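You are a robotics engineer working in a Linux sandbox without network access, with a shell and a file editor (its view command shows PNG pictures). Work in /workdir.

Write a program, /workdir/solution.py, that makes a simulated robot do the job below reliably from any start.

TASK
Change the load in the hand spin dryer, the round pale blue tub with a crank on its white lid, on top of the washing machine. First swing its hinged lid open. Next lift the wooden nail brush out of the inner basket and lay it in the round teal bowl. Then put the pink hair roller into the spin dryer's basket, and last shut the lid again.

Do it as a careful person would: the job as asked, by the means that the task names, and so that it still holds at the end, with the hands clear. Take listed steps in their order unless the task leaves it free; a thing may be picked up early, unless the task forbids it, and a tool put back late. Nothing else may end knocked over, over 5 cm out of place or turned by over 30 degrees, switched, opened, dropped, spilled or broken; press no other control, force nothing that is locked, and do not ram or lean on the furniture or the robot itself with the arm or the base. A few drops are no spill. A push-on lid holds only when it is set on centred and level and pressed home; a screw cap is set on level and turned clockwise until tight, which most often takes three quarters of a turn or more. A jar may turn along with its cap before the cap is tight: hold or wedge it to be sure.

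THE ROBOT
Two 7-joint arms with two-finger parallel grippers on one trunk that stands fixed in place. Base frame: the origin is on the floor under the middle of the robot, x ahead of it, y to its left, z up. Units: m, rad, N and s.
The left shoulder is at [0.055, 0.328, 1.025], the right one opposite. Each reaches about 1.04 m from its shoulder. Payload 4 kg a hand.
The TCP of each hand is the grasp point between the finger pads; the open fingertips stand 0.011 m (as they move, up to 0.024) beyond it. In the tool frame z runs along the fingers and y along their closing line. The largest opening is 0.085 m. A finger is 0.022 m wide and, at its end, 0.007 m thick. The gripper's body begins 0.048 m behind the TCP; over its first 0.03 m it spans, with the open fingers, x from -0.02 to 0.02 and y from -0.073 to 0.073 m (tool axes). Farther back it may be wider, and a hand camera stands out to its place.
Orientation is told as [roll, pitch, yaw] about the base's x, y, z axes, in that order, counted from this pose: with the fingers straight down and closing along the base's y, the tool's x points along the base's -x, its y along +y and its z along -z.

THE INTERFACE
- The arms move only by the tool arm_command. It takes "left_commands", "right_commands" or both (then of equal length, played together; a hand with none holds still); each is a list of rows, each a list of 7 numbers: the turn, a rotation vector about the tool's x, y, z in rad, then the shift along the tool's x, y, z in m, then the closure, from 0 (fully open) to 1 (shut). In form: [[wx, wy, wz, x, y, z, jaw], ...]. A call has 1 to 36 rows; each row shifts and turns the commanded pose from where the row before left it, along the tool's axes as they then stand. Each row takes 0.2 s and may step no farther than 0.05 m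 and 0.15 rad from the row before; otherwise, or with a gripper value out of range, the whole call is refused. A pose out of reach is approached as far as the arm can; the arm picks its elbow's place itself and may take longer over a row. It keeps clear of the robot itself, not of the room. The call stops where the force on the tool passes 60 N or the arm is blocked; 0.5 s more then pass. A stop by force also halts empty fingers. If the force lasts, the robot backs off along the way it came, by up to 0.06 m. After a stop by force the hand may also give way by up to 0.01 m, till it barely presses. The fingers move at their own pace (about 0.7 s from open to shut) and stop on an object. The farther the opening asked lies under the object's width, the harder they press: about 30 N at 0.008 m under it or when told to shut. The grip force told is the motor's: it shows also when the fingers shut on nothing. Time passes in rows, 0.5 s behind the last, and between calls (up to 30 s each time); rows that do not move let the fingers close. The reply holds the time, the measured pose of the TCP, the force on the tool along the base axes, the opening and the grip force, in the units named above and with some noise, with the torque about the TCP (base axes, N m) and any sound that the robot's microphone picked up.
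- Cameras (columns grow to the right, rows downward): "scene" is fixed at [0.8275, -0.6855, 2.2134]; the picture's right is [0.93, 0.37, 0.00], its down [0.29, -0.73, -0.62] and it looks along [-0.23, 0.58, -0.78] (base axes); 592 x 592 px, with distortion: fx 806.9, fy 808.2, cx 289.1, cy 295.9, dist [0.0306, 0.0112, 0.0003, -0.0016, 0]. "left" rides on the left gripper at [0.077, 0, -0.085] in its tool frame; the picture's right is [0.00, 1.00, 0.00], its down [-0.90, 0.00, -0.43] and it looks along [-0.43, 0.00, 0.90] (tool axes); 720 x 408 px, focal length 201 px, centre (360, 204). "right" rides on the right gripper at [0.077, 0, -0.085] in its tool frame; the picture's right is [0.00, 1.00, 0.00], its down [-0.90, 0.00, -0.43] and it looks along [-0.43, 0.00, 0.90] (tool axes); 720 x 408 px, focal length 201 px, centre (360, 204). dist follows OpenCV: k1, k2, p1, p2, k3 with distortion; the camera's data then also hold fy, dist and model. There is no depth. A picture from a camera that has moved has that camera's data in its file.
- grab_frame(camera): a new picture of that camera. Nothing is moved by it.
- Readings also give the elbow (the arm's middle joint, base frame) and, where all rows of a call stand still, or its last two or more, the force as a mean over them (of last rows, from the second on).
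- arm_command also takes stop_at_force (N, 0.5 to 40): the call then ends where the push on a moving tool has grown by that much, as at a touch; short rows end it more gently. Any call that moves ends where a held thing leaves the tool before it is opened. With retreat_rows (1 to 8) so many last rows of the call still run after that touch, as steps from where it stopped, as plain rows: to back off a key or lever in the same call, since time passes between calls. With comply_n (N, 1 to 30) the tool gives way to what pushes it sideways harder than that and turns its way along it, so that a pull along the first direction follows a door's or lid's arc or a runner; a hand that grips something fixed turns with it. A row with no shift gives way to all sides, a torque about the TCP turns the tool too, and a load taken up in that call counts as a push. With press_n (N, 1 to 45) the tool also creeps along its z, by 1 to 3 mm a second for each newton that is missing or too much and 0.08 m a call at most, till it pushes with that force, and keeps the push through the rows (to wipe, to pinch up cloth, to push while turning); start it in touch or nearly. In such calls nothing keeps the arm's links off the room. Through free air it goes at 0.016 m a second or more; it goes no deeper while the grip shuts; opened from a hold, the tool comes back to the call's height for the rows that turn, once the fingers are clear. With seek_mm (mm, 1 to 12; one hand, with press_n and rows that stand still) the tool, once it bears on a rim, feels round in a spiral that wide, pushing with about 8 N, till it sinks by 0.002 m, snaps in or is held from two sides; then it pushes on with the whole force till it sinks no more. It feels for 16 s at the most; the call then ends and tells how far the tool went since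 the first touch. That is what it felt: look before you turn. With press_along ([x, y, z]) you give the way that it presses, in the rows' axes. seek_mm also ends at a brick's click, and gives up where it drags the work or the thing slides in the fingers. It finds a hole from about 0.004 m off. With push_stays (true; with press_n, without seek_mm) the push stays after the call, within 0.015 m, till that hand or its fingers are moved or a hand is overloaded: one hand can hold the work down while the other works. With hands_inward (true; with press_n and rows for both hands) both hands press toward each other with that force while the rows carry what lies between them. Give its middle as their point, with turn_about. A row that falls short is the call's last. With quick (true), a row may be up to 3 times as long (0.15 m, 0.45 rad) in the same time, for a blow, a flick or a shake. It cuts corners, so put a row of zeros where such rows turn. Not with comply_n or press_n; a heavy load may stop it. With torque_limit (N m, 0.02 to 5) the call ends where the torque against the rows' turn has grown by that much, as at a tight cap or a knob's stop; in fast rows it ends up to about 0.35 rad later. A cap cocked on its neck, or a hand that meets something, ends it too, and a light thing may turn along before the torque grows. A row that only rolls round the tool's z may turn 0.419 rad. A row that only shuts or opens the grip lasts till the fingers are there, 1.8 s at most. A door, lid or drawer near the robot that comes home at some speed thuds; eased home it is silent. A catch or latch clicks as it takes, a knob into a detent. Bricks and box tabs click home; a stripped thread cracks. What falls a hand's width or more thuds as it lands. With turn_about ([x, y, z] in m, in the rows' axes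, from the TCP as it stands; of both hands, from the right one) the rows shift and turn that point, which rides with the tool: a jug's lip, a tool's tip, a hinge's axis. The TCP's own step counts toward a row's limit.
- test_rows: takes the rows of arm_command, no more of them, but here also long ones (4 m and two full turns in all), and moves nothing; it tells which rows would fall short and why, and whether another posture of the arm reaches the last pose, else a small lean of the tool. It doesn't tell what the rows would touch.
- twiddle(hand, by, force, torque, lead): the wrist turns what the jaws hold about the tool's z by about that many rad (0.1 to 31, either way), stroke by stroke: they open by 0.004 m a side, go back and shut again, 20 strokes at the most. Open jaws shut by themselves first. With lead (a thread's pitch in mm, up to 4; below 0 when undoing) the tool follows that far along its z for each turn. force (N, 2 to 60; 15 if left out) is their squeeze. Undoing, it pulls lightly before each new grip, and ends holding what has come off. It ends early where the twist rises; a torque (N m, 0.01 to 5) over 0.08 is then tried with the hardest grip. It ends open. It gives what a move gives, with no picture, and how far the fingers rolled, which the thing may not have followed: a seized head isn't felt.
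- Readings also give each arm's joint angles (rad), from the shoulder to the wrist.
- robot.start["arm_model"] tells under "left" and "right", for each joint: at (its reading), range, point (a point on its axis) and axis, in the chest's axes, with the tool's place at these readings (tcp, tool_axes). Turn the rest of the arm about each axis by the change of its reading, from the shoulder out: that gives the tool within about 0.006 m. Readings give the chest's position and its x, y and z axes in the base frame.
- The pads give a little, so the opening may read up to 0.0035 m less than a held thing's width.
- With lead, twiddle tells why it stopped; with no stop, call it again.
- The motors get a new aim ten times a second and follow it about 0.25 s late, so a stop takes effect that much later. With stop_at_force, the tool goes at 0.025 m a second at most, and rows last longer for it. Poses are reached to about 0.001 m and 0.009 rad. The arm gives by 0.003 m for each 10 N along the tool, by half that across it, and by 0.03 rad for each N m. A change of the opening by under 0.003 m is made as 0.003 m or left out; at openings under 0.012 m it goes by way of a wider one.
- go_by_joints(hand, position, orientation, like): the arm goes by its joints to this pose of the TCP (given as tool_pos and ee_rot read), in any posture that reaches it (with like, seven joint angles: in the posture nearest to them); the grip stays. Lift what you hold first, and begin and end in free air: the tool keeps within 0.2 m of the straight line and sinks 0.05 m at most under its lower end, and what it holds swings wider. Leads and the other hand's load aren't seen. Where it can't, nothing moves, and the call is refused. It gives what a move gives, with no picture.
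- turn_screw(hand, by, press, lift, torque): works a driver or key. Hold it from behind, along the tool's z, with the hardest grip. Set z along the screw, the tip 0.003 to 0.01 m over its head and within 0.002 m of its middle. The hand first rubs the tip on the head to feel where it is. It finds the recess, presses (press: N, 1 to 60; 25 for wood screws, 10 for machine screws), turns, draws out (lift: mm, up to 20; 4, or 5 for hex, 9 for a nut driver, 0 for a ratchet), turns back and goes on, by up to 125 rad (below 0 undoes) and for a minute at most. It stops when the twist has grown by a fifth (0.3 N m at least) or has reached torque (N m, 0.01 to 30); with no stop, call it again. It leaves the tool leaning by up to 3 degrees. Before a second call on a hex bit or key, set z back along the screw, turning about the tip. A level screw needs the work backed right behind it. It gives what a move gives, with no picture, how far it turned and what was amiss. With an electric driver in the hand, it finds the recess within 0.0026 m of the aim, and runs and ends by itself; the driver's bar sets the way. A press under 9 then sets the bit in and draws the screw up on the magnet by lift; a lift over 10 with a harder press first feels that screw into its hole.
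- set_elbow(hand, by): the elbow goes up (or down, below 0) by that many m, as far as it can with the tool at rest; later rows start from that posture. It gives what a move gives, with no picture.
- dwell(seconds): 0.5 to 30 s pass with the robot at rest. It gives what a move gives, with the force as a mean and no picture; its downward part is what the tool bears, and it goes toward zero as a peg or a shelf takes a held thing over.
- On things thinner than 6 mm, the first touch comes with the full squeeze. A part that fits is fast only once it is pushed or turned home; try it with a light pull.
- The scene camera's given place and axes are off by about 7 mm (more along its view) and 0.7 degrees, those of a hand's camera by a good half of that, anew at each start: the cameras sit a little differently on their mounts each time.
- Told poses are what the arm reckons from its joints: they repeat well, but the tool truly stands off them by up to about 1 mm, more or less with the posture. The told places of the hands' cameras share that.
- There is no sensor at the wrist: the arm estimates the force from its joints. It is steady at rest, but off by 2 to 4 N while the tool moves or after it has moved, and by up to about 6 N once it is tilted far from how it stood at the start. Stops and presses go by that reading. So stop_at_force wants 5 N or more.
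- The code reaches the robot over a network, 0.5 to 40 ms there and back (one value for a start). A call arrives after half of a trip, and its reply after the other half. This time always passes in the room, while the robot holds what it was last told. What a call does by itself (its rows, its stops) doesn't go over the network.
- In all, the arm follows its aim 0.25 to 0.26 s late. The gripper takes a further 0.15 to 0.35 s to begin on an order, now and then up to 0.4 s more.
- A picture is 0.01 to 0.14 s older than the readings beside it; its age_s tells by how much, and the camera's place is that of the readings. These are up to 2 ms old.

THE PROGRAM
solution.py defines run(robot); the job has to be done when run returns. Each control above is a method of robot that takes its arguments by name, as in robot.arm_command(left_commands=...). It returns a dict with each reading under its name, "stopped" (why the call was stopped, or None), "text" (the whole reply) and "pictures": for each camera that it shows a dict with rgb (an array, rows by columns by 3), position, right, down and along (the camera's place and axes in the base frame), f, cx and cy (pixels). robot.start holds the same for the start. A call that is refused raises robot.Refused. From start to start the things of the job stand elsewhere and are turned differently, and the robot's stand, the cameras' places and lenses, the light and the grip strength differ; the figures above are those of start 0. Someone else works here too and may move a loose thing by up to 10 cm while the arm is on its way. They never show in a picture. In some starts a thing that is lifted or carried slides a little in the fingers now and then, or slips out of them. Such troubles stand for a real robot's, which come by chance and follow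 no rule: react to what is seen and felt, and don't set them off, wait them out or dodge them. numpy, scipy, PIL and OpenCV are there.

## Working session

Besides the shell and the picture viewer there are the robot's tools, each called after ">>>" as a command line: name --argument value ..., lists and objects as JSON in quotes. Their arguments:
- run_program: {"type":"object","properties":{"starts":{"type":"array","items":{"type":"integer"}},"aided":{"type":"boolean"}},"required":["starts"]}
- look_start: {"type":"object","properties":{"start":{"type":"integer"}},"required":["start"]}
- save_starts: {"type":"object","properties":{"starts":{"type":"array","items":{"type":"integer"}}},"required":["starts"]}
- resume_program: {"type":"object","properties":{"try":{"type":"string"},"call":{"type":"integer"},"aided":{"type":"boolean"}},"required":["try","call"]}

Start 0 reads:
clock: 0.0
left_tool_pos: [0.3738, 0.3355, 1.1292]
left_ee_rot: [0.0, 0.0, 0.0]
left_ft_force: [0.0, 0.0, 0.0]
left_torque: [0.0, 0.0, 0.0]
left_grip_width: 0.0853
left_gripper_force: 0.1
left_joint angles: [-1.866, -0.267, -1.447, 1.567, -0.264, 1.606, -2.728]
left_elbow: [0.0831, 0.2151, 1.429]
right_tool_pos: [0.3739, -0.3348, 1.1297]
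right_ee_rot: [0.0, -0.003, 0.002]
right_ft_force: [0.0, 0.0, 0.0]
right_torque: [0.0, 0.0, 0.0]
right_grip_width: 0.0853
right_gripper_force: 0.0
right_joint angles: [2.04, -0.733, 1.045, 1.62, 0.654, 1.873, 2.236]
right_elbow: [0.1931, -0.5729, 1.3411]
chest position: [0.0, -0.0001, 1.0248]
chest axes: [[1.0, 0.0, 0.0], [0.0, 1.0, 0.0], [0.0, 0.0, 1.0]]
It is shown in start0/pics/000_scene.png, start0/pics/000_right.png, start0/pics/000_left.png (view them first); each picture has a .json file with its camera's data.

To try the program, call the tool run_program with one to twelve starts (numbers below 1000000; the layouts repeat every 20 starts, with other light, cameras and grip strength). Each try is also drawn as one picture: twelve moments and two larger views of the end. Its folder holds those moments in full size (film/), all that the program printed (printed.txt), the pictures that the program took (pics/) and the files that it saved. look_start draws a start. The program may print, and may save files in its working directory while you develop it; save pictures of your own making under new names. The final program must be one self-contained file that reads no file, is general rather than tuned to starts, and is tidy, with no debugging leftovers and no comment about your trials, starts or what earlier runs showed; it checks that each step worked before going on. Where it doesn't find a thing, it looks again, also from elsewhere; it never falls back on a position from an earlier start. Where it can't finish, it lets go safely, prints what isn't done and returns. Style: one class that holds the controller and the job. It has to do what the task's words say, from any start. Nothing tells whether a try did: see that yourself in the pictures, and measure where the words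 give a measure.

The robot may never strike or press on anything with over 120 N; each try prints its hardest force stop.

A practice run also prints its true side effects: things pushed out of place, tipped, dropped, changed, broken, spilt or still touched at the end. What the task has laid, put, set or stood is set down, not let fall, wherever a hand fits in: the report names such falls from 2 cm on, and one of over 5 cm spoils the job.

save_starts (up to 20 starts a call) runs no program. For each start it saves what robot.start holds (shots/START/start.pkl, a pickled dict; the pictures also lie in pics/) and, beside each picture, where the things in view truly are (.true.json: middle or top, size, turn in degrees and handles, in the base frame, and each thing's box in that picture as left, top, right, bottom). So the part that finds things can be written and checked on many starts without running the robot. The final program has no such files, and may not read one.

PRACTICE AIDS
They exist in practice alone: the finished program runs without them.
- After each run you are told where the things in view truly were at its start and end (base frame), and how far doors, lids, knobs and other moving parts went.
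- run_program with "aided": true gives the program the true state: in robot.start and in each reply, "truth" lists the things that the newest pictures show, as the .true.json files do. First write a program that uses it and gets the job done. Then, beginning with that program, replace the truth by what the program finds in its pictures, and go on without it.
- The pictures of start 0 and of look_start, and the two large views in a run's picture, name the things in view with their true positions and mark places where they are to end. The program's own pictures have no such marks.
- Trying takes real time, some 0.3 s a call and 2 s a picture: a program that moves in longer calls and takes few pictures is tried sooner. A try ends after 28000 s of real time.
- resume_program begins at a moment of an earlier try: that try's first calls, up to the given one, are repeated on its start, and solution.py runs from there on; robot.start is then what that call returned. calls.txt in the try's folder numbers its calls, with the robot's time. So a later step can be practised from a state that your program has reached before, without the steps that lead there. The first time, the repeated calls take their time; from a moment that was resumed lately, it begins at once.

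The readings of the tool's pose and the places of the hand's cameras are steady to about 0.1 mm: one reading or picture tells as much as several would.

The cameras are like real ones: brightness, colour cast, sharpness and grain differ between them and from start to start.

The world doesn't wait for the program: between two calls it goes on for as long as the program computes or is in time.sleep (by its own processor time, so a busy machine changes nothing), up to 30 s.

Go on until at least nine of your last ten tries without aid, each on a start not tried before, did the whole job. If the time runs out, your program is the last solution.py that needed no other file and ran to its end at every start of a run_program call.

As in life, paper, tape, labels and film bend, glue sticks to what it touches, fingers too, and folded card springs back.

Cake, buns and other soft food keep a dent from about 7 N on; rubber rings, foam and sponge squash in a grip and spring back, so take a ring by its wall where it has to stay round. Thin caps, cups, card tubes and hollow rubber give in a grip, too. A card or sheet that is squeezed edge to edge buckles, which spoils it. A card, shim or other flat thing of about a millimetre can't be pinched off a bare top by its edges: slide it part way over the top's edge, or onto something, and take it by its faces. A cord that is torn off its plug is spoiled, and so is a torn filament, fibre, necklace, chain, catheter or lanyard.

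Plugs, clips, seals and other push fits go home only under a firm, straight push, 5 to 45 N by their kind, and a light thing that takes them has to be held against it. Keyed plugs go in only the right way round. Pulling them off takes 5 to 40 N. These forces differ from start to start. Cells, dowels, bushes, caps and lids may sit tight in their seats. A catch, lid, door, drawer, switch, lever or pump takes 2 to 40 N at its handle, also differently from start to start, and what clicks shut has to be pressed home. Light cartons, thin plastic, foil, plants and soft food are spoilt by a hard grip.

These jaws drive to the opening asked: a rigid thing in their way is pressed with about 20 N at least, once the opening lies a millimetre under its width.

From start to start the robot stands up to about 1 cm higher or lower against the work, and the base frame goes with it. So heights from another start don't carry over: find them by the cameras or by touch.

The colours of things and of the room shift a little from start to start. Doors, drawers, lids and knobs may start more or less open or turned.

```bash
cd /workdir; ls -laR . | head -50; cat start0/pics/*.json; nproc; free -g; python3 -c "import cv2, scipy, numpy; print(cv2.__version__, scipy.__version__, numpy.__version__)"
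```

```text
.:
total 16
drwxr-xr-x  4 agent agent 4096 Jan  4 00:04 .
drwxr-xr-x 22 root  root  4096 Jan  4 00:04 ..
drwxr-xr-x  2 agent agent 4096 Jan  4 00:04 pics
drwxr-xr-x  3 agent agent 4096 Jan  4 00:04 start0

./pics:
total 8
drwxr-xr-x 2 agent agent 4096 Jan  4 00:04 .
drwxr-xr-x 4 agent agent 4096 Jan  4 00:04 ..

./start0:
total 12
drwxr-xr-x 3 agent agent 4096 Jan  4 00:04 .
drwxr-xr-x 4 agent agent 4096 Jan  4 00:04 ..
drwxr-xr-x 2 agent agent 4096 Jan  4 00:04 pics

./start0/pics:
total 1368
drwxr-xr-x 2 agent agent   4096 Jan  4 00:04 .
drwxr-xr-x 3 agent agent   4096 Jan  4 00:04 ..
-rw-r--r-- 1 agent agent    193 Jan  1  1970 000_left.json
-rw-r--r-- 1 agent agent 450987 Jan  1  1970 000_left.png
-rw-r--r-- 1 agent agent    195 Jan  1  1970 000_right.json
-rw-r--r-- 1 agent agent 425091 Jan  1  1970 000_right.png
-rw-r--r-- 1 agent agent    274 Jan  1  1970 000_scene.json
-rw-r--r-- 1 agent agent 498527 Jan  1  1970 000_scene.png
{"position": [0.2969, 0.3345, 1.2134], "right": [-0.0011, 1.0, 0.0018], "down": [0.903, 0.0002, 0.4296], "along": [0.4296, 0.0022, -0.903], "f": 201.0, "cx": 360.0, "cy": 204.0, "age_s": 0.104}{"position": [0.297, -0.3349, 1.2135], "right": [-0.0022, 1.0, 0.0008], "down": [0.9016, 0.0017, 0.4327], "along": [0.4327, 0.0016, -0.9016], "f": 201.0, "cx": 360.0, "cy": 204.0, "age_s": 0.082}{"position": [0.8275, -0.6855, 2.2134], "right": [0.9301, 0.3674, 0.0], "down": [0.2883, -0.7297, -0.62], "along": [-0.2278, 0.5766, -0.7846], "f": 806.9, "cx": 289.1, "cy": 295.9, "fy": 808.2, "dist": [0.0306, 0.0112, 0.0003, -0.0016, 0], "model": "radial", "age_s": 0.082}2
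               total        used        free      shared  buff/cache   available
Mem:               3           0           3           0           0           3
Swap:              0           0           0
4.12.0 1.16.1 2.3.5
```

View /workdir/start0/pics/000_scene.png

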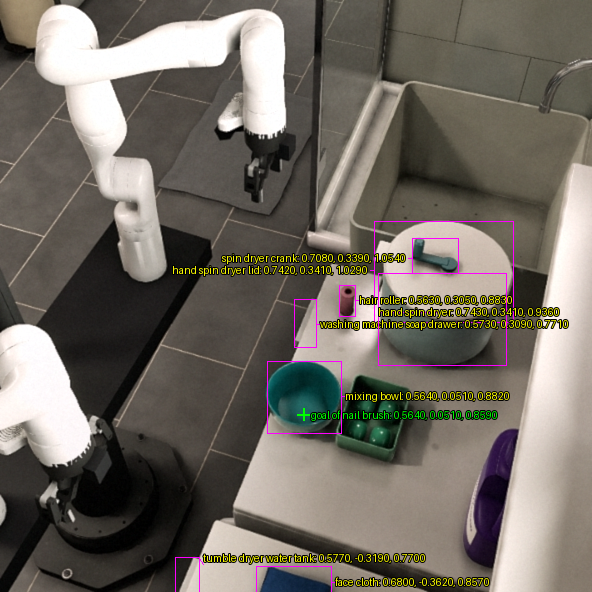

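View /workdir/start0/pics/000_right.png

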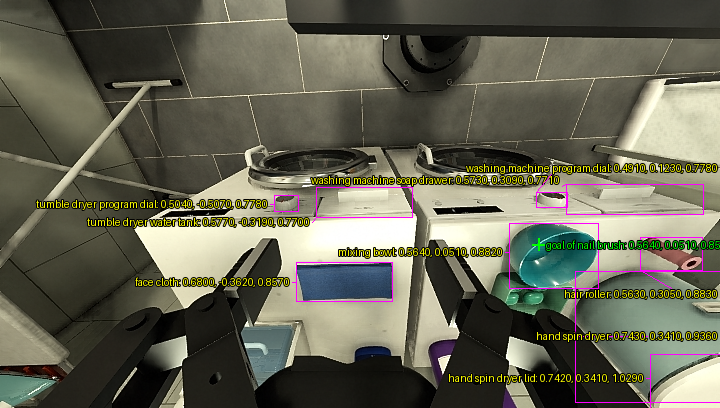

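View /workdir/start0/pics/000_left.png

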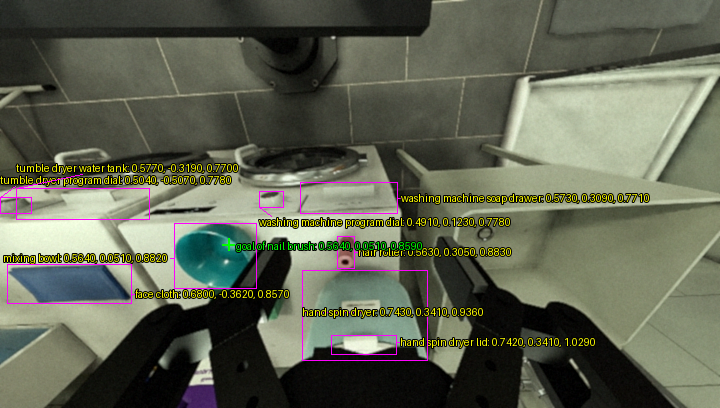

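>>> save_starts --starts '[0,1,2,3,4,5,6,7,8,9]'

```text
shots/0: start.pkl, pics/000_scene.true.json, pics/000_right.true.json, pics/000_left.true.json
shots/1: start.pkl, pics/000_scene.true.json, pics/000_right.true.json, pics/000_left.true.json
shots/2: start.pkl, pics/000_scene.true.json, pics/000_right.true.json, pics/000_left.true.json
shots/3: start.pkl, pics/000_scene.true.json, pics/000_right.true.json, pics/000_left.true.json
shots/4: start.pkl, pics/000_scene.true.json, pics/000_right.true.json, pics/000_left.true.json
shots/5: start.pkl, pics/000_scene.true.json, pics/000_right.true.json, pics/000_left.true.json
shots/6: start.pkl, pics/000_scene.true.json, pics/000_right.true.json, pics/000_left.true.json
shots/7: start.pkl, pics/000_scene.true.json, pics/000_right.true.json, pics/000_left.true.json
shots/8: start.pkl, pics/000_scene.true.json, pics/000_right.true.json, pics/000_left.true.json
shots/9: start.pkl, pics/000_scene.true.json, pics/000_right.true.json, pics/000_left.true.json
```

```bash
cd /workdir; ls -R shots/0; cat shots/0/pics/000_scene.true.json; echo; python3 -c "
import pickle
d=pickle.load(open('shots/0/start.pkl','rb'))
for k,v in d.items():
    if k=='pictures':
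        for c,p in v.items(): print(c,{a:(b.shape if a=='rgb' else b) for a,b in p.items()})
    else: print(k,v)
"
```

```text
shots/0:
pics
start.pkl

shots/0/pics:
000_left.json
000_left.png
000_left.true.json
000_right.json
000_right.png
000_right.true.json
000_scene.json
000_scene.png
000_scene.true.json
{"time_s": 0.0, "things": [{"name": "hand spin dryer lid", "centre": [0.742, 0.341, 1.029], "handles": [[0.613, 0.334, 1.031]], "moves": "turns", "axis": [-0.05, 1.0, 0.0], "pivot": [0.868, 0.347, 1.026], "now": -0.0, "shut_open": [0.0, 100.0], "box": [374, 221, 513, 322]}, {"name": "mixing bowl", "centre": [0.564, 0.051, 0.882], "size": [0.14, 0.136, 0.06], "yaw": 3.0, "tilt": 0, "foot_top_z": [0.851, 0.912], "box": [267, 361, 341, 433]}, {"name": "hair roller", "centre": [0.563, 0.305, 0.883], "size": [0.032, 0.028, 0.064], "yaw": 104.0, "tilt": 0, "foot_top_z": [0.851, 0.915], "box": [339, 285, 355, 316]}, {"name": "spin dryer crank", "centre": [0.708, 0.339, 1.054], "handles": [[0.683, 0.338, 1.071]], "moves": "turns", "axis": [0.0, 0.0, 1.0], "pivot": [0.745, 0.341, 1.041], "now": 0.0, "shut_open": [0.0, 360.0], "box": [412, 238, 458, 273]}, {"name": "washing machine soap drawer", "centre": [0.573, 0.309, 0.771], "handles": [[0.468, 0.308, 0.752]], "moves": "slides", "axis": [-1.0, -0.05, 0.0], "now": 0.0, "shut_open": [0.0, 0.2], "box": [294, 299, 316, 347]}, {"name": "face cloth", "centre": [0.68, -0.362, 0.857], "corners": [[0.73, -0.248, 0.854], [0.621, -0.256, 0.854], [0.631, -0.476, 0.855], [0.74, -0.47, 0.855]], "top_z": 0.864, "own_corners": [[0.631, -0.476, 0.855], [0.635, -0.475, 0.861], [0.626, -0.256, 0.86], [0.621, -0.256, 0.854]], "lies_open": 0.53, "box": [256, 566, 331, 603]}, {"name": "tumble dryer program dial", "centre": [0.504, -0.507, 0.778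], "handles": [[0.502, -0.507, 0.778]], "moves": "turns", "axis": [1.0, 0.05, 0.0], "pivot": [0.514, -0.506, 0.778], "now": -0.0, "shut_open": [0.0, 315.0]}, {"name": "tumble dryer water tank", "centre": [0.577, -0.319, 0.77], "handles": [[0.481, -0.323, 0.752]], "moves": "slides", "axis": [-1.0, -0.05, 0.0], "now": 0.0, "shut_open": [0.0, 0.2], "box": [175, 557, 199, 604]}, {"name": "washing machine program dial", "centre": [0.491, 0.123, 0.778], "handles": [[0.489, 0.123, 0.778]], "moves": "turns", "axis": [1.0, 0.05, 0.0], "pivot": [0.502, 0.124, 0.778], "now": -0.0, "shut_open": [0.0, 315.0]}, {"name": "hand spin dryer", "centre": [0.743, 0.341, 0.936], "size": [0.24, 0.238, 0.17], "yaw": -87.0, "tilt": 0, "foot_top_z": [0.851, 1.022], "box": [378, 273, 506, 365]}]}
stopped None
text clock: 0.0
left_tool_pos: [0.3738, 0.3355, 1.1292]
left_ee_rot: [0.0, 0.0, 0.0]
left_ft_force: [0.0, 0.0, 0.0]
left_torque: [0.0, 0.0, 0.0]
left_grip_width: 0.0853
left_gripper_force: 0.1
left_joint angles: [-1.866, -0.267, -1.447, 1.567, -0.264, 1.606, -2.728]
left_elbow: [0.0831, 0.2151, 1.429]
right_tool_pos: [0.3739, -0.3348, 1.1297]
right_ee_rot: [0.0, -0.003, 0.002]
right_ft_force: [0.0, 0.0, 0.0]
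right_torque: [0.0, 0.0, 0.0]
right_grip_width: 0.0853
right_gripper_force: 0.0
right_joint angles: [2.04, -0.733, 1.045, 1.62, 0.654, 1.873, 2.236]
right_elbow: [0.1931, -0.5729, 1.3411]
chest position: [0.0, -0.0001, 1.0248]
chest axes: [[1.0, 0.0, 0.0], [0.0, 1.0, 0.0], [0.0, 0.0, 1.0]]
clock 0.0
left_tool_pos [0.3738, 0.3355, 1.1292]
left_ee_rot [0.0, 0.0, 0.0]
left_ft_force [0.0, 0.0, 0.0]
left_torque [0.0, 0.0, 0.0]
left_grip_width 0.0853
left_gripper_force 0.1
left_joint angles [-1.866, -0.267, -1.447, 1.567, -0.264, 1.606, -2.728]
left_elbow [0.0831, 0.2151, 1.429]
right_tool_pos [0.3739, -0.3348, 1.1297]
right_ee_rot [0.0, -0.003, 0.002]
right_ft_force [0.0, 0.0, 0.0]
right_torque [0.0, 0.0, 0.0]
right_grip_width 0.0853
right_gripper_force 0.0
right_joint angles [2.04, -0.733, 1.045, 1.62, 0.654, 1.873, 2.236]
right_elbow [0.1931, -0.5729, 1.3411]
chest position [0.0, -0.0001, 1.0248]
chest axes [[1.0, 0.0, 0.0], [0.0, 1.0, 0.0], [0.0, 0.0, 1.0]]
scene {'position': array([ 0.8275, -0.6855,  2.2134]), 'right': array([0.9301, 0.3674, 0.    ]), 'down': array([ 0.2883, -0.7297, -0.62  ]), 'along': array([-0.2278,  0.5766, -0.7846]), 'f': 806.9, 'cx': 289.1, 'cy': 295.9, 'fy': 808.2, 'dist': array([ 0.0306,  0.0112,  0.0003, -0.0016,  0.    ]), 'model': 'radial', 'age_s': 0.082, 'rgb': (592, 592, 3)}
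right {'position': array([ 0.297 , -0.3349,  1.2135]), 'right': array([-2.2e-03,  1.0e+00,  8.0e-04]), 'down': array([0.9016, 0.0017, 0.4327]), 'along': array([ 0.4327,  0.0016, -0.9016]), 'f': 201.0, 'cx': 360.0, 'cy': 204.0, 'age_s': 0.082, 'rgb': (408, 720, 3)}
left {'position': array([0.2969, 0.3345, 1.2134]), 'right': array([-0.0011,  1.    ,  0.0018]), 'down': array([9.030e-01, 2.000e-04, 4.296e-01]), 'along': array([ 0.4296,  0.0022, -0.903 ]), 'f': 201.0, 'cx': 360.0, 'cy': 204.0, 'age_s': 0.104, 'rgb': (408, 720, 3)}
arm_model {'left': {'at': [-1.86523, -0.26651, -1.44618, 1.56783, -0.26407, 1.60623, -2.7276], 'range': [[-3.05433, 3.05433], [-2.19911, 2.19911], [-3.05433, 3.05433], [0.03491, 2.53073], [-3.05433, 3.05433], [-2.04204, 2.04204], [-3.05433, 3.05433]], 'point': [[0.06, 0.33, -0.1284], [0.0549, 0.3284, 0.0], [0.0648, 0.2736, 0.203], [0.0834, 0.2149, 0.4042], [0.2767, 0.2931, 0.41], [0.3737, 0.3355, 0.4138], [0.3737, 0.3354, 0.2463]], 'axis': [[0.0, 0.0, -1.0], [-0.957, -0.2902, 0.0], [0.0764, -0.252, 0.9647], [-0.3967, 0.88, 0.2613], [0.915, 0.4019, 0.0356], [-0.4021, 0.9156, 0.0006], [-0.0001, 0.0006, -1.0]], 'slides': [False, False, False, False, False, False, False], 'tcp': [0.3737, 0.3355, 0.1043], 'tool_axes': [[-1.0, 0.0001, 0.0001], [0.0001, 1.0, 0.0006], [-0.0001, 0.0006, -1.0]]}, 'right': {'at': [2.03994, -0.73251, 1.04563, 1.61879, 0.6545, 1.87309, 2.23664], 'range': [[-3.05433, 3.05433], [-2.19911, 2.19911], [-3.05433, 3.05433], [0.03491, 2.53073], [-3.05433, 3.05433], [-2.04204, 2.04204], [-3.05433, 3.05433]], 'point': [[0.06, -0.33, -0.1284], [0.0648, -0.3276, 0.0], [0.1341, -0.4502, 0.1564], [0.193, -0.5734, 0.3165], [0.3108, -0.4146, 0.3826], [0.373, -0.3349, 0.4143], [0.3734, -0.3348, 0.2468]], 'axis': [[0.0, 0.0, 1.0], [-0.8919, -0.4522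, 0.0], [-0.3024, 0.5964, -0.7435], [-0.7381, 0.3471, 0.5786], [-0.588, -0.7515, -0.2992], [-0.787, 0.6169, -0.0029], [-0.0033, 0.0005, 1.0]], 'slides': [False, False, False, False, False, False, False], 'tcp': [0.3739, -0.3349, 0.1048], 'tool_axes': [[-1.0, -0.001, -0.0033], [-0.001, 1.0, -0.0005], [0.0033, -0.0005, -1.0]]}}
```

```bash
cd /workdir; mkdir -p dev; cat > dev/summ.py <<'E'
import json,sys,pickle
for s in map(int,sys.argv[1:]):
    d=pickle.load(open(f'shots/{s}/start.pkl','rb'))
    print('==',s,d['left_tool_pos'],d['right_tool_pos'],d['scene']['position'],d['scene']['along'],d['scene']['f'],d['scene']['rgb'].shape,d['left']['f'],d['left']['rgb'].shape, d['left_joint angles'], d['chest position'])
    T={}
    for c in ['scene','left','right']:
        for t in json.load(open(f'shots/{s}/pics/000_{c}.true.json'))['things']: T[t['name']]=t
    for n,t in T.items():
        if any(k in n for k in['dial','tank','drawer']):continue
        print('  ',{k:v for k,v in t.items() if k not in('box','moves','corners','own_corners')})
E
python3 dev/summ.py 0 1 2 3 4 5 6 7 8 9
python3 -c "
from PIL import Image
for k,ss in enumerate([[0,1,2,3,4,5],[6,7,8,9]]):
  im=Image.new('RGB',(592*3,592*2))
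  for i,s in enumerate(ss):
    im.paste(Image.open(f'shots/{s}/pics/000_scene.png'),(592*(i%3),592*(i//3)))
  im.save(f'dev/m{k}.png')
"
```

```text
Traceback (most recent call last):
  File "/workdir/dev/summ.py", line 4, in <module>
    print('==',s,d['left_tool_pos'],d['right_tool_pos'],d['scene']['position'],d['scene']['along'],d['scene']['f'],d['scene']['rgb'].shape,d['left']['f'],d['left']['rgb'].shape, d['left_joint angles'], d['chest position'])
                                                        ~^^^^^^^^^
KeyError: 'scene'
```

View /workdir/dev/m0.png

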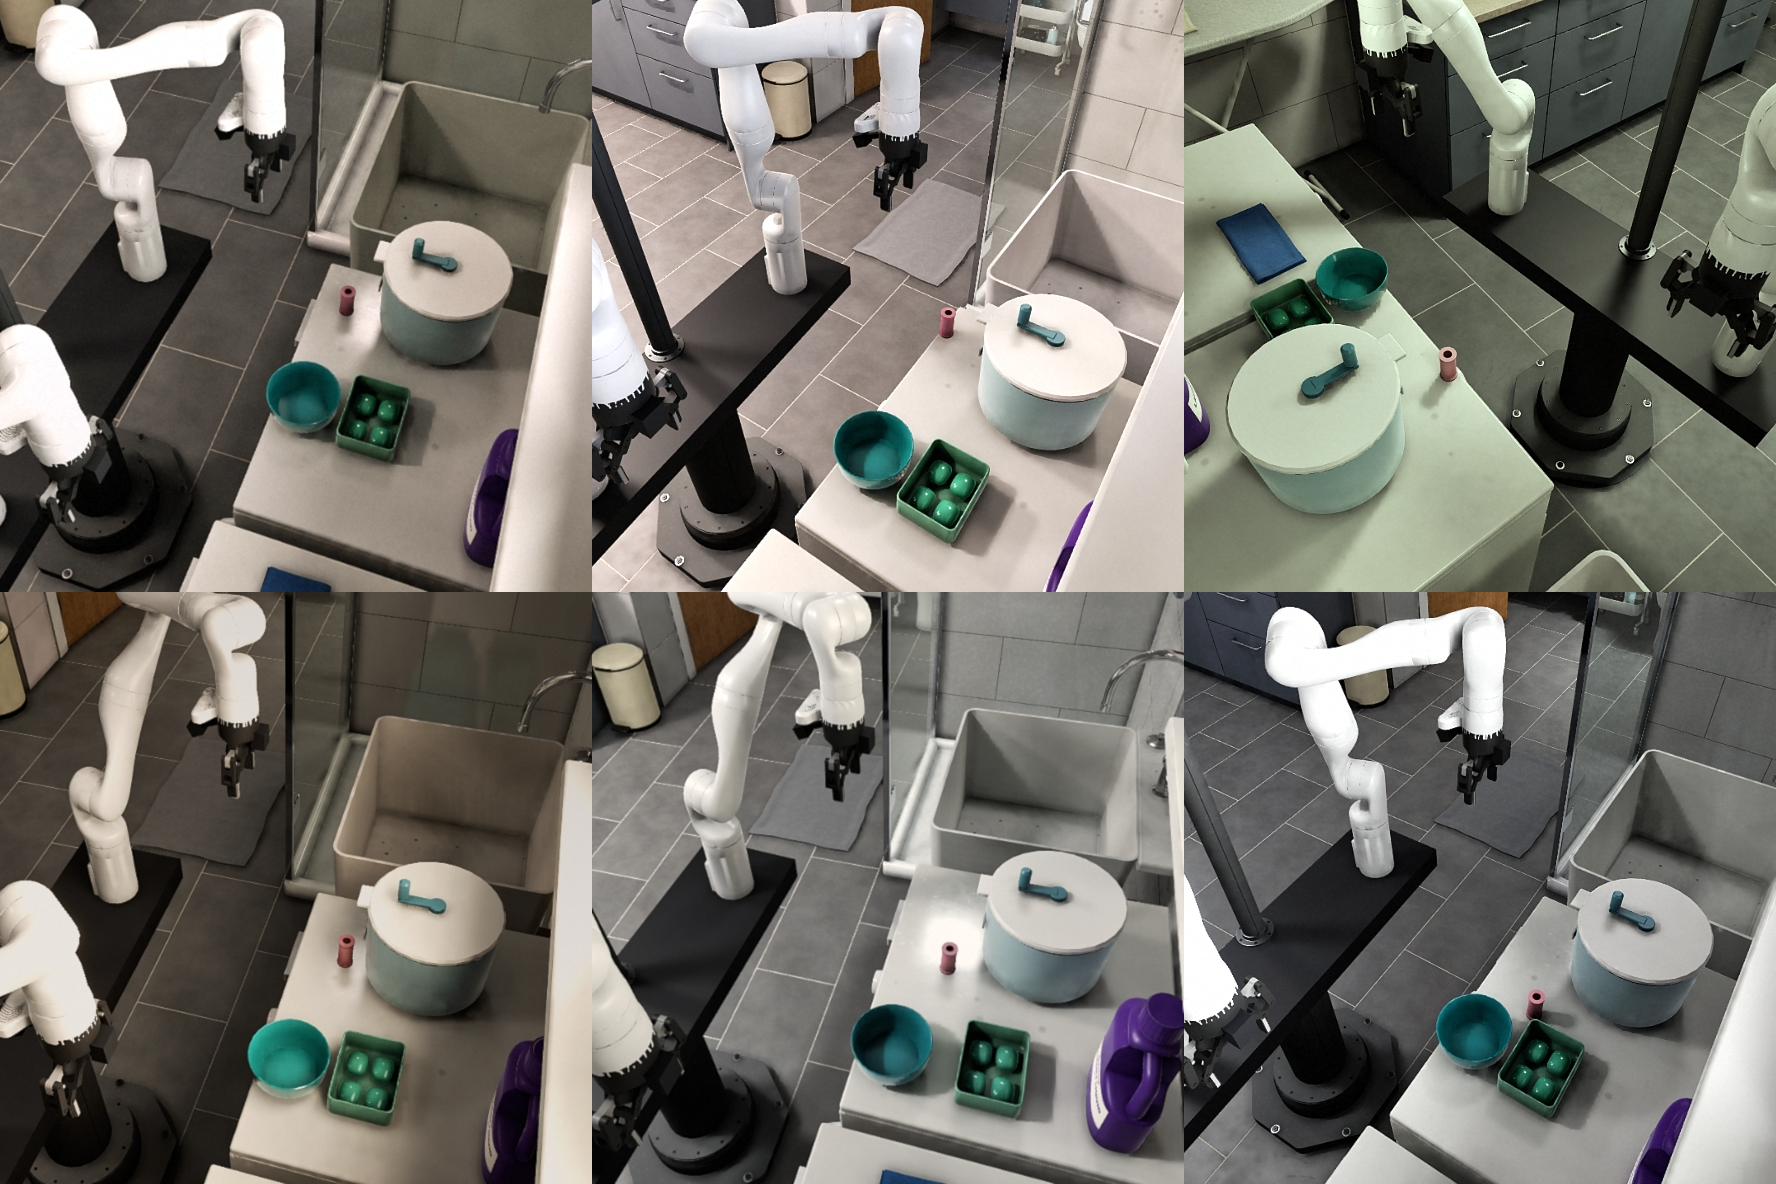

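View /workdir/dev/m1.png

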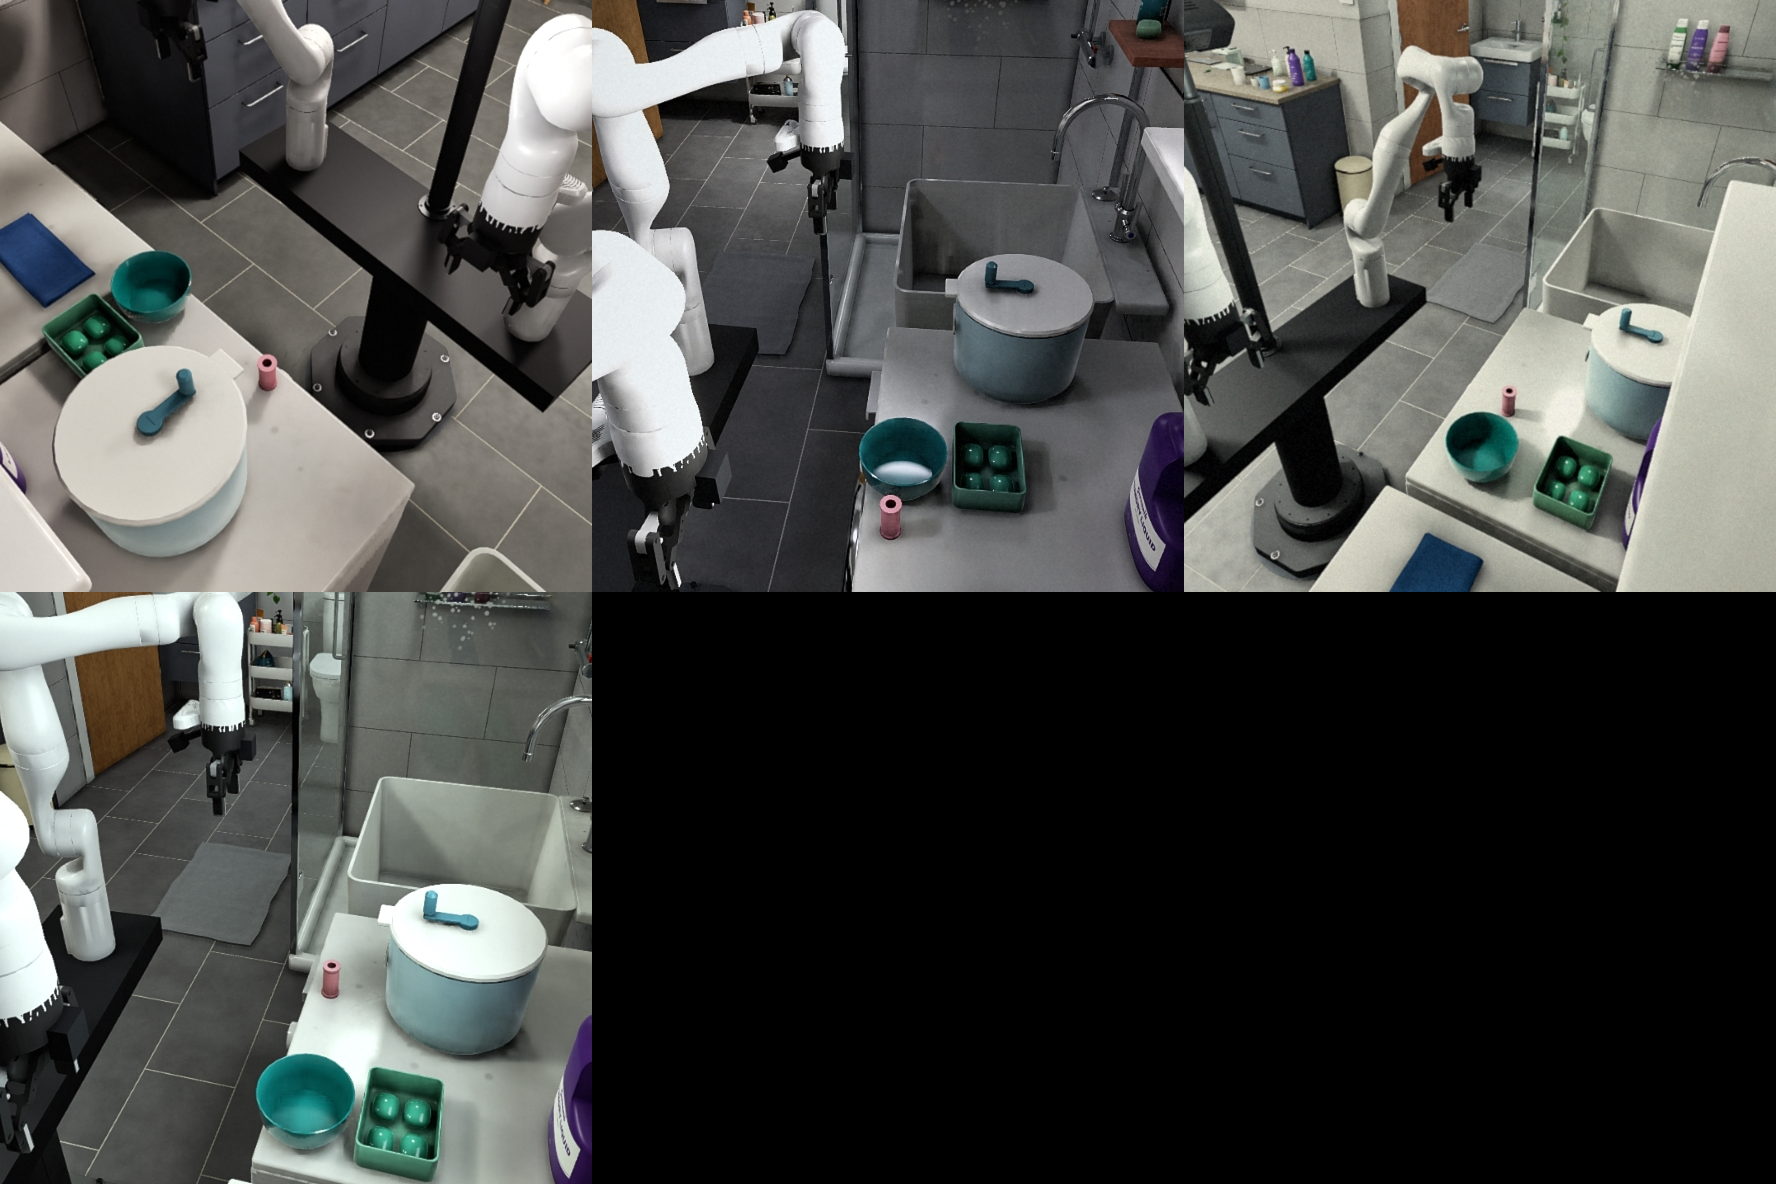

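```bash
cd /workdir; sed -i "s/d\['scene'\]/d['pictures']['scene']/g; s/d\['left'\]/d['pictures']['left']/g" dev/summ.py; python3 dev/summ.py 0 1 2 3 4 5 6 7 8 9
python3 -c "
from PIL import Image
im=Image.new('RGB',(720*2,408*4))
for i,s in enumerate([0,1,2,7]):
    im.paste(Image.open(f'shots/{s}/pics/000_left.png'),(0,408*i))
    im.paste(Image.open(f'shots/{s}/pics/000_right.png'),(720,408*i))
im.save(f'dev/m2.png')
"
```

```text
== 0 [0.3738, 0.3355, 1.1292] [0.3739, -0.3348, 1.1297] [ 0.8275 -0.6855  2.2134] [-0.2278  0.5766 -0.7846] 806.9 (592, 592, 3) 201.0 (408, 720, 3) [-1.866, -0.267, -1.447, 1.567, -0.264, 1.606, -2.728] [0.0, -0.0001, 1.0248]
   {'name': 'hand spin dryer lid', 'centre': [0.742, 0.341, 1.029], 'handles': [[0.613, 0.334, 1.031]], 'axis': [-0.05, 1.0, 0.0], 'pivot': [0.868, 0.347, 1.026], 'now': -0.0, 'shut_open': [0.0, 100.0]}
   {'name': 'mixing bowl', 'centre': [0.564, 0.051, 0.882], 'size': [0.14, 0.136, 0.06], 'yaw': 3.0, 'tilt': 0, 'foot_top_z': [0.851, 0.912]}
   {'name': 'hair roller', 'centre': [0.563, 0.305, 0.883], 'size': [0.032, 0.028, 0.064], 'yaw': 104.0, 'tilt': 0, 'foot_top_z': [0.851, 0.915]}
   {'name': 'spin dryer crank', 'centre': [0.708, 0.339, 1.054], 'handles': [[0.683, 0.338, 1.071]], 'axis': [0.0, 0.0, 1.0], 'pivot': [0.745, 0.341, 1.041], 'now': 0.0, 'shut_open': [0.0, 360.0]}
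   {'name': 'face cloth', 'centre': [0.68, -0.362, 0.857], 'top_z': 0.864, 'lies_open': 0.53}
   {'name': 'hand spin dryer', 'centre': [0.743, 0.341, 0.936], 'size': [0.24, 0.238, 0.17], 'yaw': -87.0, 'tilt': 0, 'foot_top_z': [0.851, 1.022]}
== 1 [0.3736, 0.3348, 1.1295] [0.3739, -0.3358, 1.1297] [ 0.8564 -0.5539  1.8309] [-0.3643  0.6255 -0.6899] 609.1 (592, 592, 3) 201.0 (408, 720, 3) [-1.864, -0.265, -1.445, 1.567, -0.265, 1.607, -2.728] [-0.0001, -0.0001, 1.0249]
   {'name': 'hand spin dryer lid', 'centre': [0.761, 0.207, 1.028], 'handles': [[0.631, 0.213, 1.03]], 'axis': [0.05, 1.0, 0.0], 'pivot': [0.887, 0.202, 1.025], 'now': -0.0, 'shut_open': [0.0, 100.0]}
   {'name': 'mixing bowl', 'centre': [0.556, -0.064, 0.88], 'size': [0.14, 0.136, 0.06], 'yaw': -3.0, 'tilt': 0, 'foot_top_z': [0.85, 0.911]}
   {'name': 'hair roller', 'centre': [0.53, 0.286, 0.882], 'size': [0.032, 0.028, 0.064], 'yaw': 63.0, 'tilt': 0, 'foot_top_z': [0.85, 0.914]}
   {'name': 'spin dryer crank', 'centre': [0.726, 0.209, 1.053], 'handles': [[0.701, 0.21, 1.07]], 'axis': [0.0, 0.0, 1.0], 'pivot': [0.763, 0.207, 1.04], 'now': 0.0, 'shut_open': [0.0, 360.0]}
   {'name': 'face cloth', 'centre': [0.634, -0.418, 0.856], 'top_z': 0.862, 'lies_open': 0.53}
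== 2 [0.3735, 0.3354, 1.1291] [0.374, -0.3356, 1.1293] [0.9395 0.4742 1.77  ] [-0.4456 -0.468  -0.7632] 602.4 (592, 592, 3) 201.0 (408, 720, 3) [1.943, -0.623, 1.131, 1.62, 0.571, 1.782, 2.379] [-0.0, -0.0, 1.025]
   {'name': 'hand spin dryer lid', 'centre': [0.787, -0.006, 1.024], 'handles': [[0.659, 0.009, 1.026]], 'axis': [0.11, 0.99, 0.0], 'pivot': [0.913, -0.021, 1.021], 'now': -0.0, 'shut_open': [0.0, 100.0]}
   {'name': 'mixing bowl', 'centre': [0.564, -0.262, 0.876], 'size': [0.14, 0.136, 0.06], 'yaw': -7.0, 'tilt': 0, 'foot_top_z': [0.846, 0.906]}
   {'name': 'hair roller', 'centre': [0.557, 0.012, 0.878], 'size': [0.032, 0.028, 0.064], 'yaw': -3.0, 'tilt': 0, 'foot_top_z': [0.846, 0.91]}
   {'name': 'washing machine start button', 'centre': [0.502, -0.267, 0.756], 'handles': [[0.5, -0.267, 0.756]], 'axis': [0.99, -0.11, 0.0], 'now': -0.0, 'shut_open': [0.0, 0.002]}
   {'name': 'laundry capsule', 'centre': [0.719, -0.3, 0.86], 'size': [0.046, 0.038, 0.02], 'yaw': -97.0, 'tilt': 0, 'foot_top_z': [0.85, 0.87]}
   {'name': 'face cloth', 'centre': [0.629, -0.518, 0.851], 'top_z': 0.858, 'lies_open': 0.53}
   {'name': 'laundry capsule tub', 'centre': [0.699, -0.268, 0.871], 'size': [0.14, 0.11, 0.05], 'yaw': -97.0, 'tilt': 0, 'foot_top_z': [0.846, 0.896]}
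   {'name': 'washing machine power button', 'centre': [0.514, -0.163, 0.756], 'handles': [[0.512, -0.163, 0.756]], 'axis': [0.99, -0.11, 0.0], 'now': -0.0, 'shut_open': [0.0, 0.002]}
== 3 [0.3736, 0.3353, 1.129] [0.3734, -0.3354, 1.1293] [ 0.7842 -0.8063  2.0802] [-0.1868  0.6626 -0.7253] 806.9 (592, 592, 3) 201.0 (408, 720, 3) [1.887, -0.56, 1.176, 1.62, 0.52, 1.733, 2.461] [0.0001, 0.0, 1.0247]
   {'name': 'hand spin dryer lid', 'centre': [0.778, 0.192, 1.025], 'handles': [[0.649, 0.192, 1.027]], 'axis': [0.0, 1.0, 0.0], 'pivot': [0.905, 0.193, 1.022], 'now': -0.0, 'shut_open': [0.0, 100.0]}
   {'name': 'mixing bowl', 'centre': [0.587, -0.088, 0.877], 'size': [0.14, 0.136, 0.06], 'yaw': 0.0, 'tilt': 0, 'foot_top_z': [0.847, 0.907]}
   {'name': 'hair roller', 'centre': [0.627, 0.178, 0.879], 'size': [0.032, 0.028, 0.064], 'yaw': 20.0, 'tilt': 0, 'foot_top_z': [0.847, 0.911]}
   {'name': 'spin dryer crank', 'centre': [0.744, 0.192, 1.049], 'handles': [[0.719, 0.192, 1.067]], 'axis': [0.0, 0.0, 1.0], 'pivot': [0.781, 0.192, 1.037], 'now': 0.0, 'shut_open': [0.0, 360.0]}
   {'name': 'face cloth', 'centre': [0.682, -0.44, 0.853], 'top_z': 0.859, 'lies_open': 0.53}
== 4 [0.3746, 0.3358, 1.1294] [0.3736, -0.3347, 1.1293] [ 0.7508 -0.5702  1.859 ] [-0.2153  0.6497 -0.729 ] 632.9 (592, 592, 3) 201.0 (408, 720, 3) [1.885, -0.559, 1.176, 1.62, 0.52, 1.731, 2.461] [-0.0, 0.0001, 1.0247]
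   {'name': 'hand spin dryer lid', 'centre': [0.8, 0.247, 1.033], 'handles': [[0.671, 0.239, 1.035]], 'axis': [-0.06, 1.0, 0.0], 'pivot': [0.926, 0.255, 1.03], 'now': -0.0, 'shut_open': [0.0, 100.0]}
   {'name': 'mixing bowl', 'centre': [0.588, -0.047, 0.885], 'size': [0.14, 0.136, 0.06], 'yaw': 75.0, 'tilt': 0, 'foot_top_z': [0.855, 0.915]}
   {'name': 'hair roller', 'centre': [0.634, 0.168, 0.887], 'size': [0.032, 0.028, 0.064], 'yaw': -83.0, 'tilt': 0, 'foot_top_z': [0.855, 0.919]}
   {'name': 'spin dryer crank', 'centre': [0.766, 0.245, 1.057], 'handles': [[0.74, 0.243, 1.075]], 'axis': [0.0, 0.0, 1.0], 'pivot': [0.802, 0.247, 1.045], 'now': 0.0, 'shut_open': [0.0, 360.0]}
   {'name': 'face cloth', 'centre': [0.694, -0.341, 0.86], 'top_z': 0.867, 'lies_open': 0.53}
== 5 [0.3734, 0.3354, 1.1294] [0.3734, -0.3353, 1.1295] [ 0.8456 -0.5088  1.8943] [-0.3362  0.5804 -0.7417] 604.0 (592, 592, 3) 201.0 (408, 720, 3) [-1.908, -0.368, -1.347, 1.569, -0.36, 1.653, -2.595] [0.0001, -0.0001, 1.0248]
   {'name': 'hand spin dryer lid', 'centre': [0.772, 0.244, 1.029], 'handles': [[0.642, 0.246, 1.031]], 'axis': [0.02, 1.0, 0.0], 'pivot': [0.898, 0.242, 1.026], 'now': -0.0, 'shut_open': [0.0, 100.0]}
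   {'name': 'mixing bowl', 'centre': [0.574, -0.033, 0.881], 'size': [0.14, 0.136, 0.06], 'yaw': -1.0, 'tilt': 0, 'foot_top_z': [0.851, 0.911]}
   {'name': 'hair roller', 'centre': [0.645, 0.08, 0.883], 'size': [0.032, 0.028, 0.064], 'yaw': -62.0, 'tilt': 0, 'foot_top_z': [0.851, 0.915]}
   {'name': 'spin dryer crank', 'centre': [0.737, 0.244, 1.053], 'handles': [[0.712, 0.245, 1.071]], 'axis': [0.0, 0.0, 1.0], 'pivot': [0.774, 0.244, 1.041], 'now': 0.0, 'shut_open': [0.0, 360.0]}
   {'name': 'face cloth', 'centre': [0.662, -0.419, 0.857], 'top_z': 0.863, 'lies_open': 0.53}
   {'name': 'washing machine start button', 'centre': [0.51, -0.182, 0.762], 'handles': [[0.509, -0.182, 0.762]], 'axis': [1.0, -0.02, 0.0], 'now': -0.0, 'shut_open': [0.0, 0.002]}
== 6 [0.374, 0.3354, 1.1292] [0.3733, -0.3357, 1.129] [0.9074 0.5462 1.7775] [-0.3941 -0.4513 -0.8007] 619.0 (592, 592, 3) 201.0 (408, 720, 3) [1.885, -0.56, 1.176, 1.62, 0.52, 1.733, 2.461] [0.0, -0.0, 1.0247]
   {'name': 'hand spin dryer lid', 'centre': [0.791, 0.167, 1.027], 'handles': [[0.662, 0.157, 1.029]], 'axis': [-0.07, 1.0, 0.0], 'pivot': [0.917, 0.176, 1.024], 'now': -0.0, 'shut_open': [0.0, 100.0]}
   {'name': 'mixing bowl', 'centre': [0.619, -0.127, 0.879], 'size': [0.14, 0.136, 0.06], 'yaw': 4.0, 'tilt': 0, 'foot_top_z': [0.849, 0.909]}
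   {'name': 'hair roller', 'centre': [0.578, 0.138, 0.881], 'size': [0.032, 0.028, 0.064], 'yaw': 154.0, 'tilt': 0, 'foot_top_z': [0.849, 0.913]}
   {'name': 'spin dryer crank', 'centre': [0.756, 0.164, 1.051], 'handles': [[0.731, 0.162, 1.069]], 'axis': [0.0, 0.0, 1.0], 'pivot': [0.793, 0.167, 1.039], 'now': 0.0, 'shut_open': [0.0, 360.0]}
== 7 [0.3735, 0.3353, 1.1292] [0.3735, -0.3355, 1.1293] [ 0.6275 -0.7233  1.7348] [-0.116   0.7988 -0.5903] 681.6 (592, 592, 3) 201.0 (408, 720, 3) [-1.899, -0.351, -1.363, 1.569, -0.344, 1.644, -2.618] [-0.0, -0.0002, 1.0248]
   {'name': 'hand spin dryer lid', 'centre': [0.737, 0.292, 1.028], 'handles': [[0.608, 0.285, 1.03]], 'axis': [-0.05, 1.0, 0.0], 'pivot': [0.863, 0.298, 1.025], 'now': -0.0, 'shut_open': [0.0, 100.0]}
   {'name': 'mixing bowl', 'centre': [0.56, 0.002, 0.88], 'size': [0.14, 0.136, 0.06], 'yaw': 3.0, 'tilt': 0, 'foot_top_z': [0.85, 0.91]}
   {'name': 'hair roller', 'centre': [0.555, -0.105, 0.882], 'size': [0.032, 0.028, 0.064], 'yaw': 75.0, 'tilt': 0, 'foot_top_z': [0.85, 0.914]}
   {'name': 'spin dryer crank', 'centre': [0.703, 0.29, 1.052], 'handles': [[0.678, 0.289, 1.07]], 'axis': [0.0, 0.0, 1.0], 'pivot': [0.74, 0.292, 1.04], 'now': 0.0, 'shut_open': [0.0, 360.0]}
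   {'name': 'face cloth', 'centre': [0.676, -0.397, 0.855], 'top_z': 0.862, 'lies_open': 0.53}
   {'name': 'hand spin dryer', 'centre': [0.738, 0.292, 0.935], 'size': [0.24, 0.238, 0.17], 'yaw': -87.0, 'tilt': 0, 'foot_top_z': [0.85, 1.02]}
== 8 [0.3739, 0.3354, 1.1291] [0.3734, -0.3355, 1.1292] [ 0.9925 -0.6524  1.7103] [-0.4115  0.6963 -0.5881] 515.7 (592, 592, 3) 201.0 (408, 720, 3) [1.885, -0.56, 1.175, 1.62, 0.52, 1.733, 2.461] [-0.0002, -0.0001, 1.0248]
   {'name': 'hand spin dryer lid', 'centre': [0.901, 0.216, 1.026], 'handles': [[0.771, 0.209, 1.028]], 'axis': [-0.05, 1.0, 0.0], 'pivot': [1.027, 0.223, 1.023], 'now': -0.0, 'shut_open': [0.0, 100.0]}
   {'name': 'mixing bowl', 'centre': [0.681, -0.088, 0.878], 'size': [0.14, 0.136, 0.06], 'yaw': -140.0, 'tilt': 0, 'foot_top_z': [0.848, 0.908]}
   {'name': 'hair roller', 'centre': [0.671, 0.048, 0.88], 'size': [0.032, 0.028, 0.064], 'yaw': 153.0, 'tilt': 0, 'foot_top_z': [0.848, 0.912]}
== 9 [0.3738, 0.3358, 1.1292] [0.3739, -0.3351, 1.1296] [ 0.6914 -0.7323  1.687 ] [-0.1552  0.8083 -0.568 ] 680.8 (592, 592, 3) 201.0 (408, 720, 3) [-1.866, -0.265, -1.447, 1.567, -0.264, 1.607, -2.728] [-0.0001, 0.0002, 1.0246]
   {'name': 'hand spin dryer lid', 'centre': [0.805, 0.175, 1.023], 'handles': [[0.675, 0.183, 1.025]], 'axis': [0.06, 1.0, 0.0], 'pivot': [0.931, 0.168, 1.02], 'now': -0.0, 'shut_open': [0.0, 100.0]}
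   {'name': 'mixing bowl', 'centre': [0.596, -0.093, 0.875], 'size': [0.14, 0.136, 0.06], 'yaw': -3.0, 'tilt': 0, 'foot_top_z': [0.845, 0.905]}
   {'name': 'hair roller', 'centre': [0.595, 0.178, 0.877], 'size': [0.032, 0.028, 0.064], 'yaw': -16.0, 'tilt': 0, 'foot_top_z': [0.845, 0.909]}
   {'name': 'face cloth', 'centre': [0.674, -0.372, 0.851], 'top_z': 0.857, 'lies_open': 0.53}
   {'name': 'spin dryer crank', 'centre': [0.77, 0.177, 1.047], 'handles': [[0.745, 0.179, 1.065]], 'axis': [0.0, 0.0, 1.0], 'pivot': [0.807, 0.175, 1.035], 'now': 0.0, 'shut_open': [0.0, 360.0]}
```

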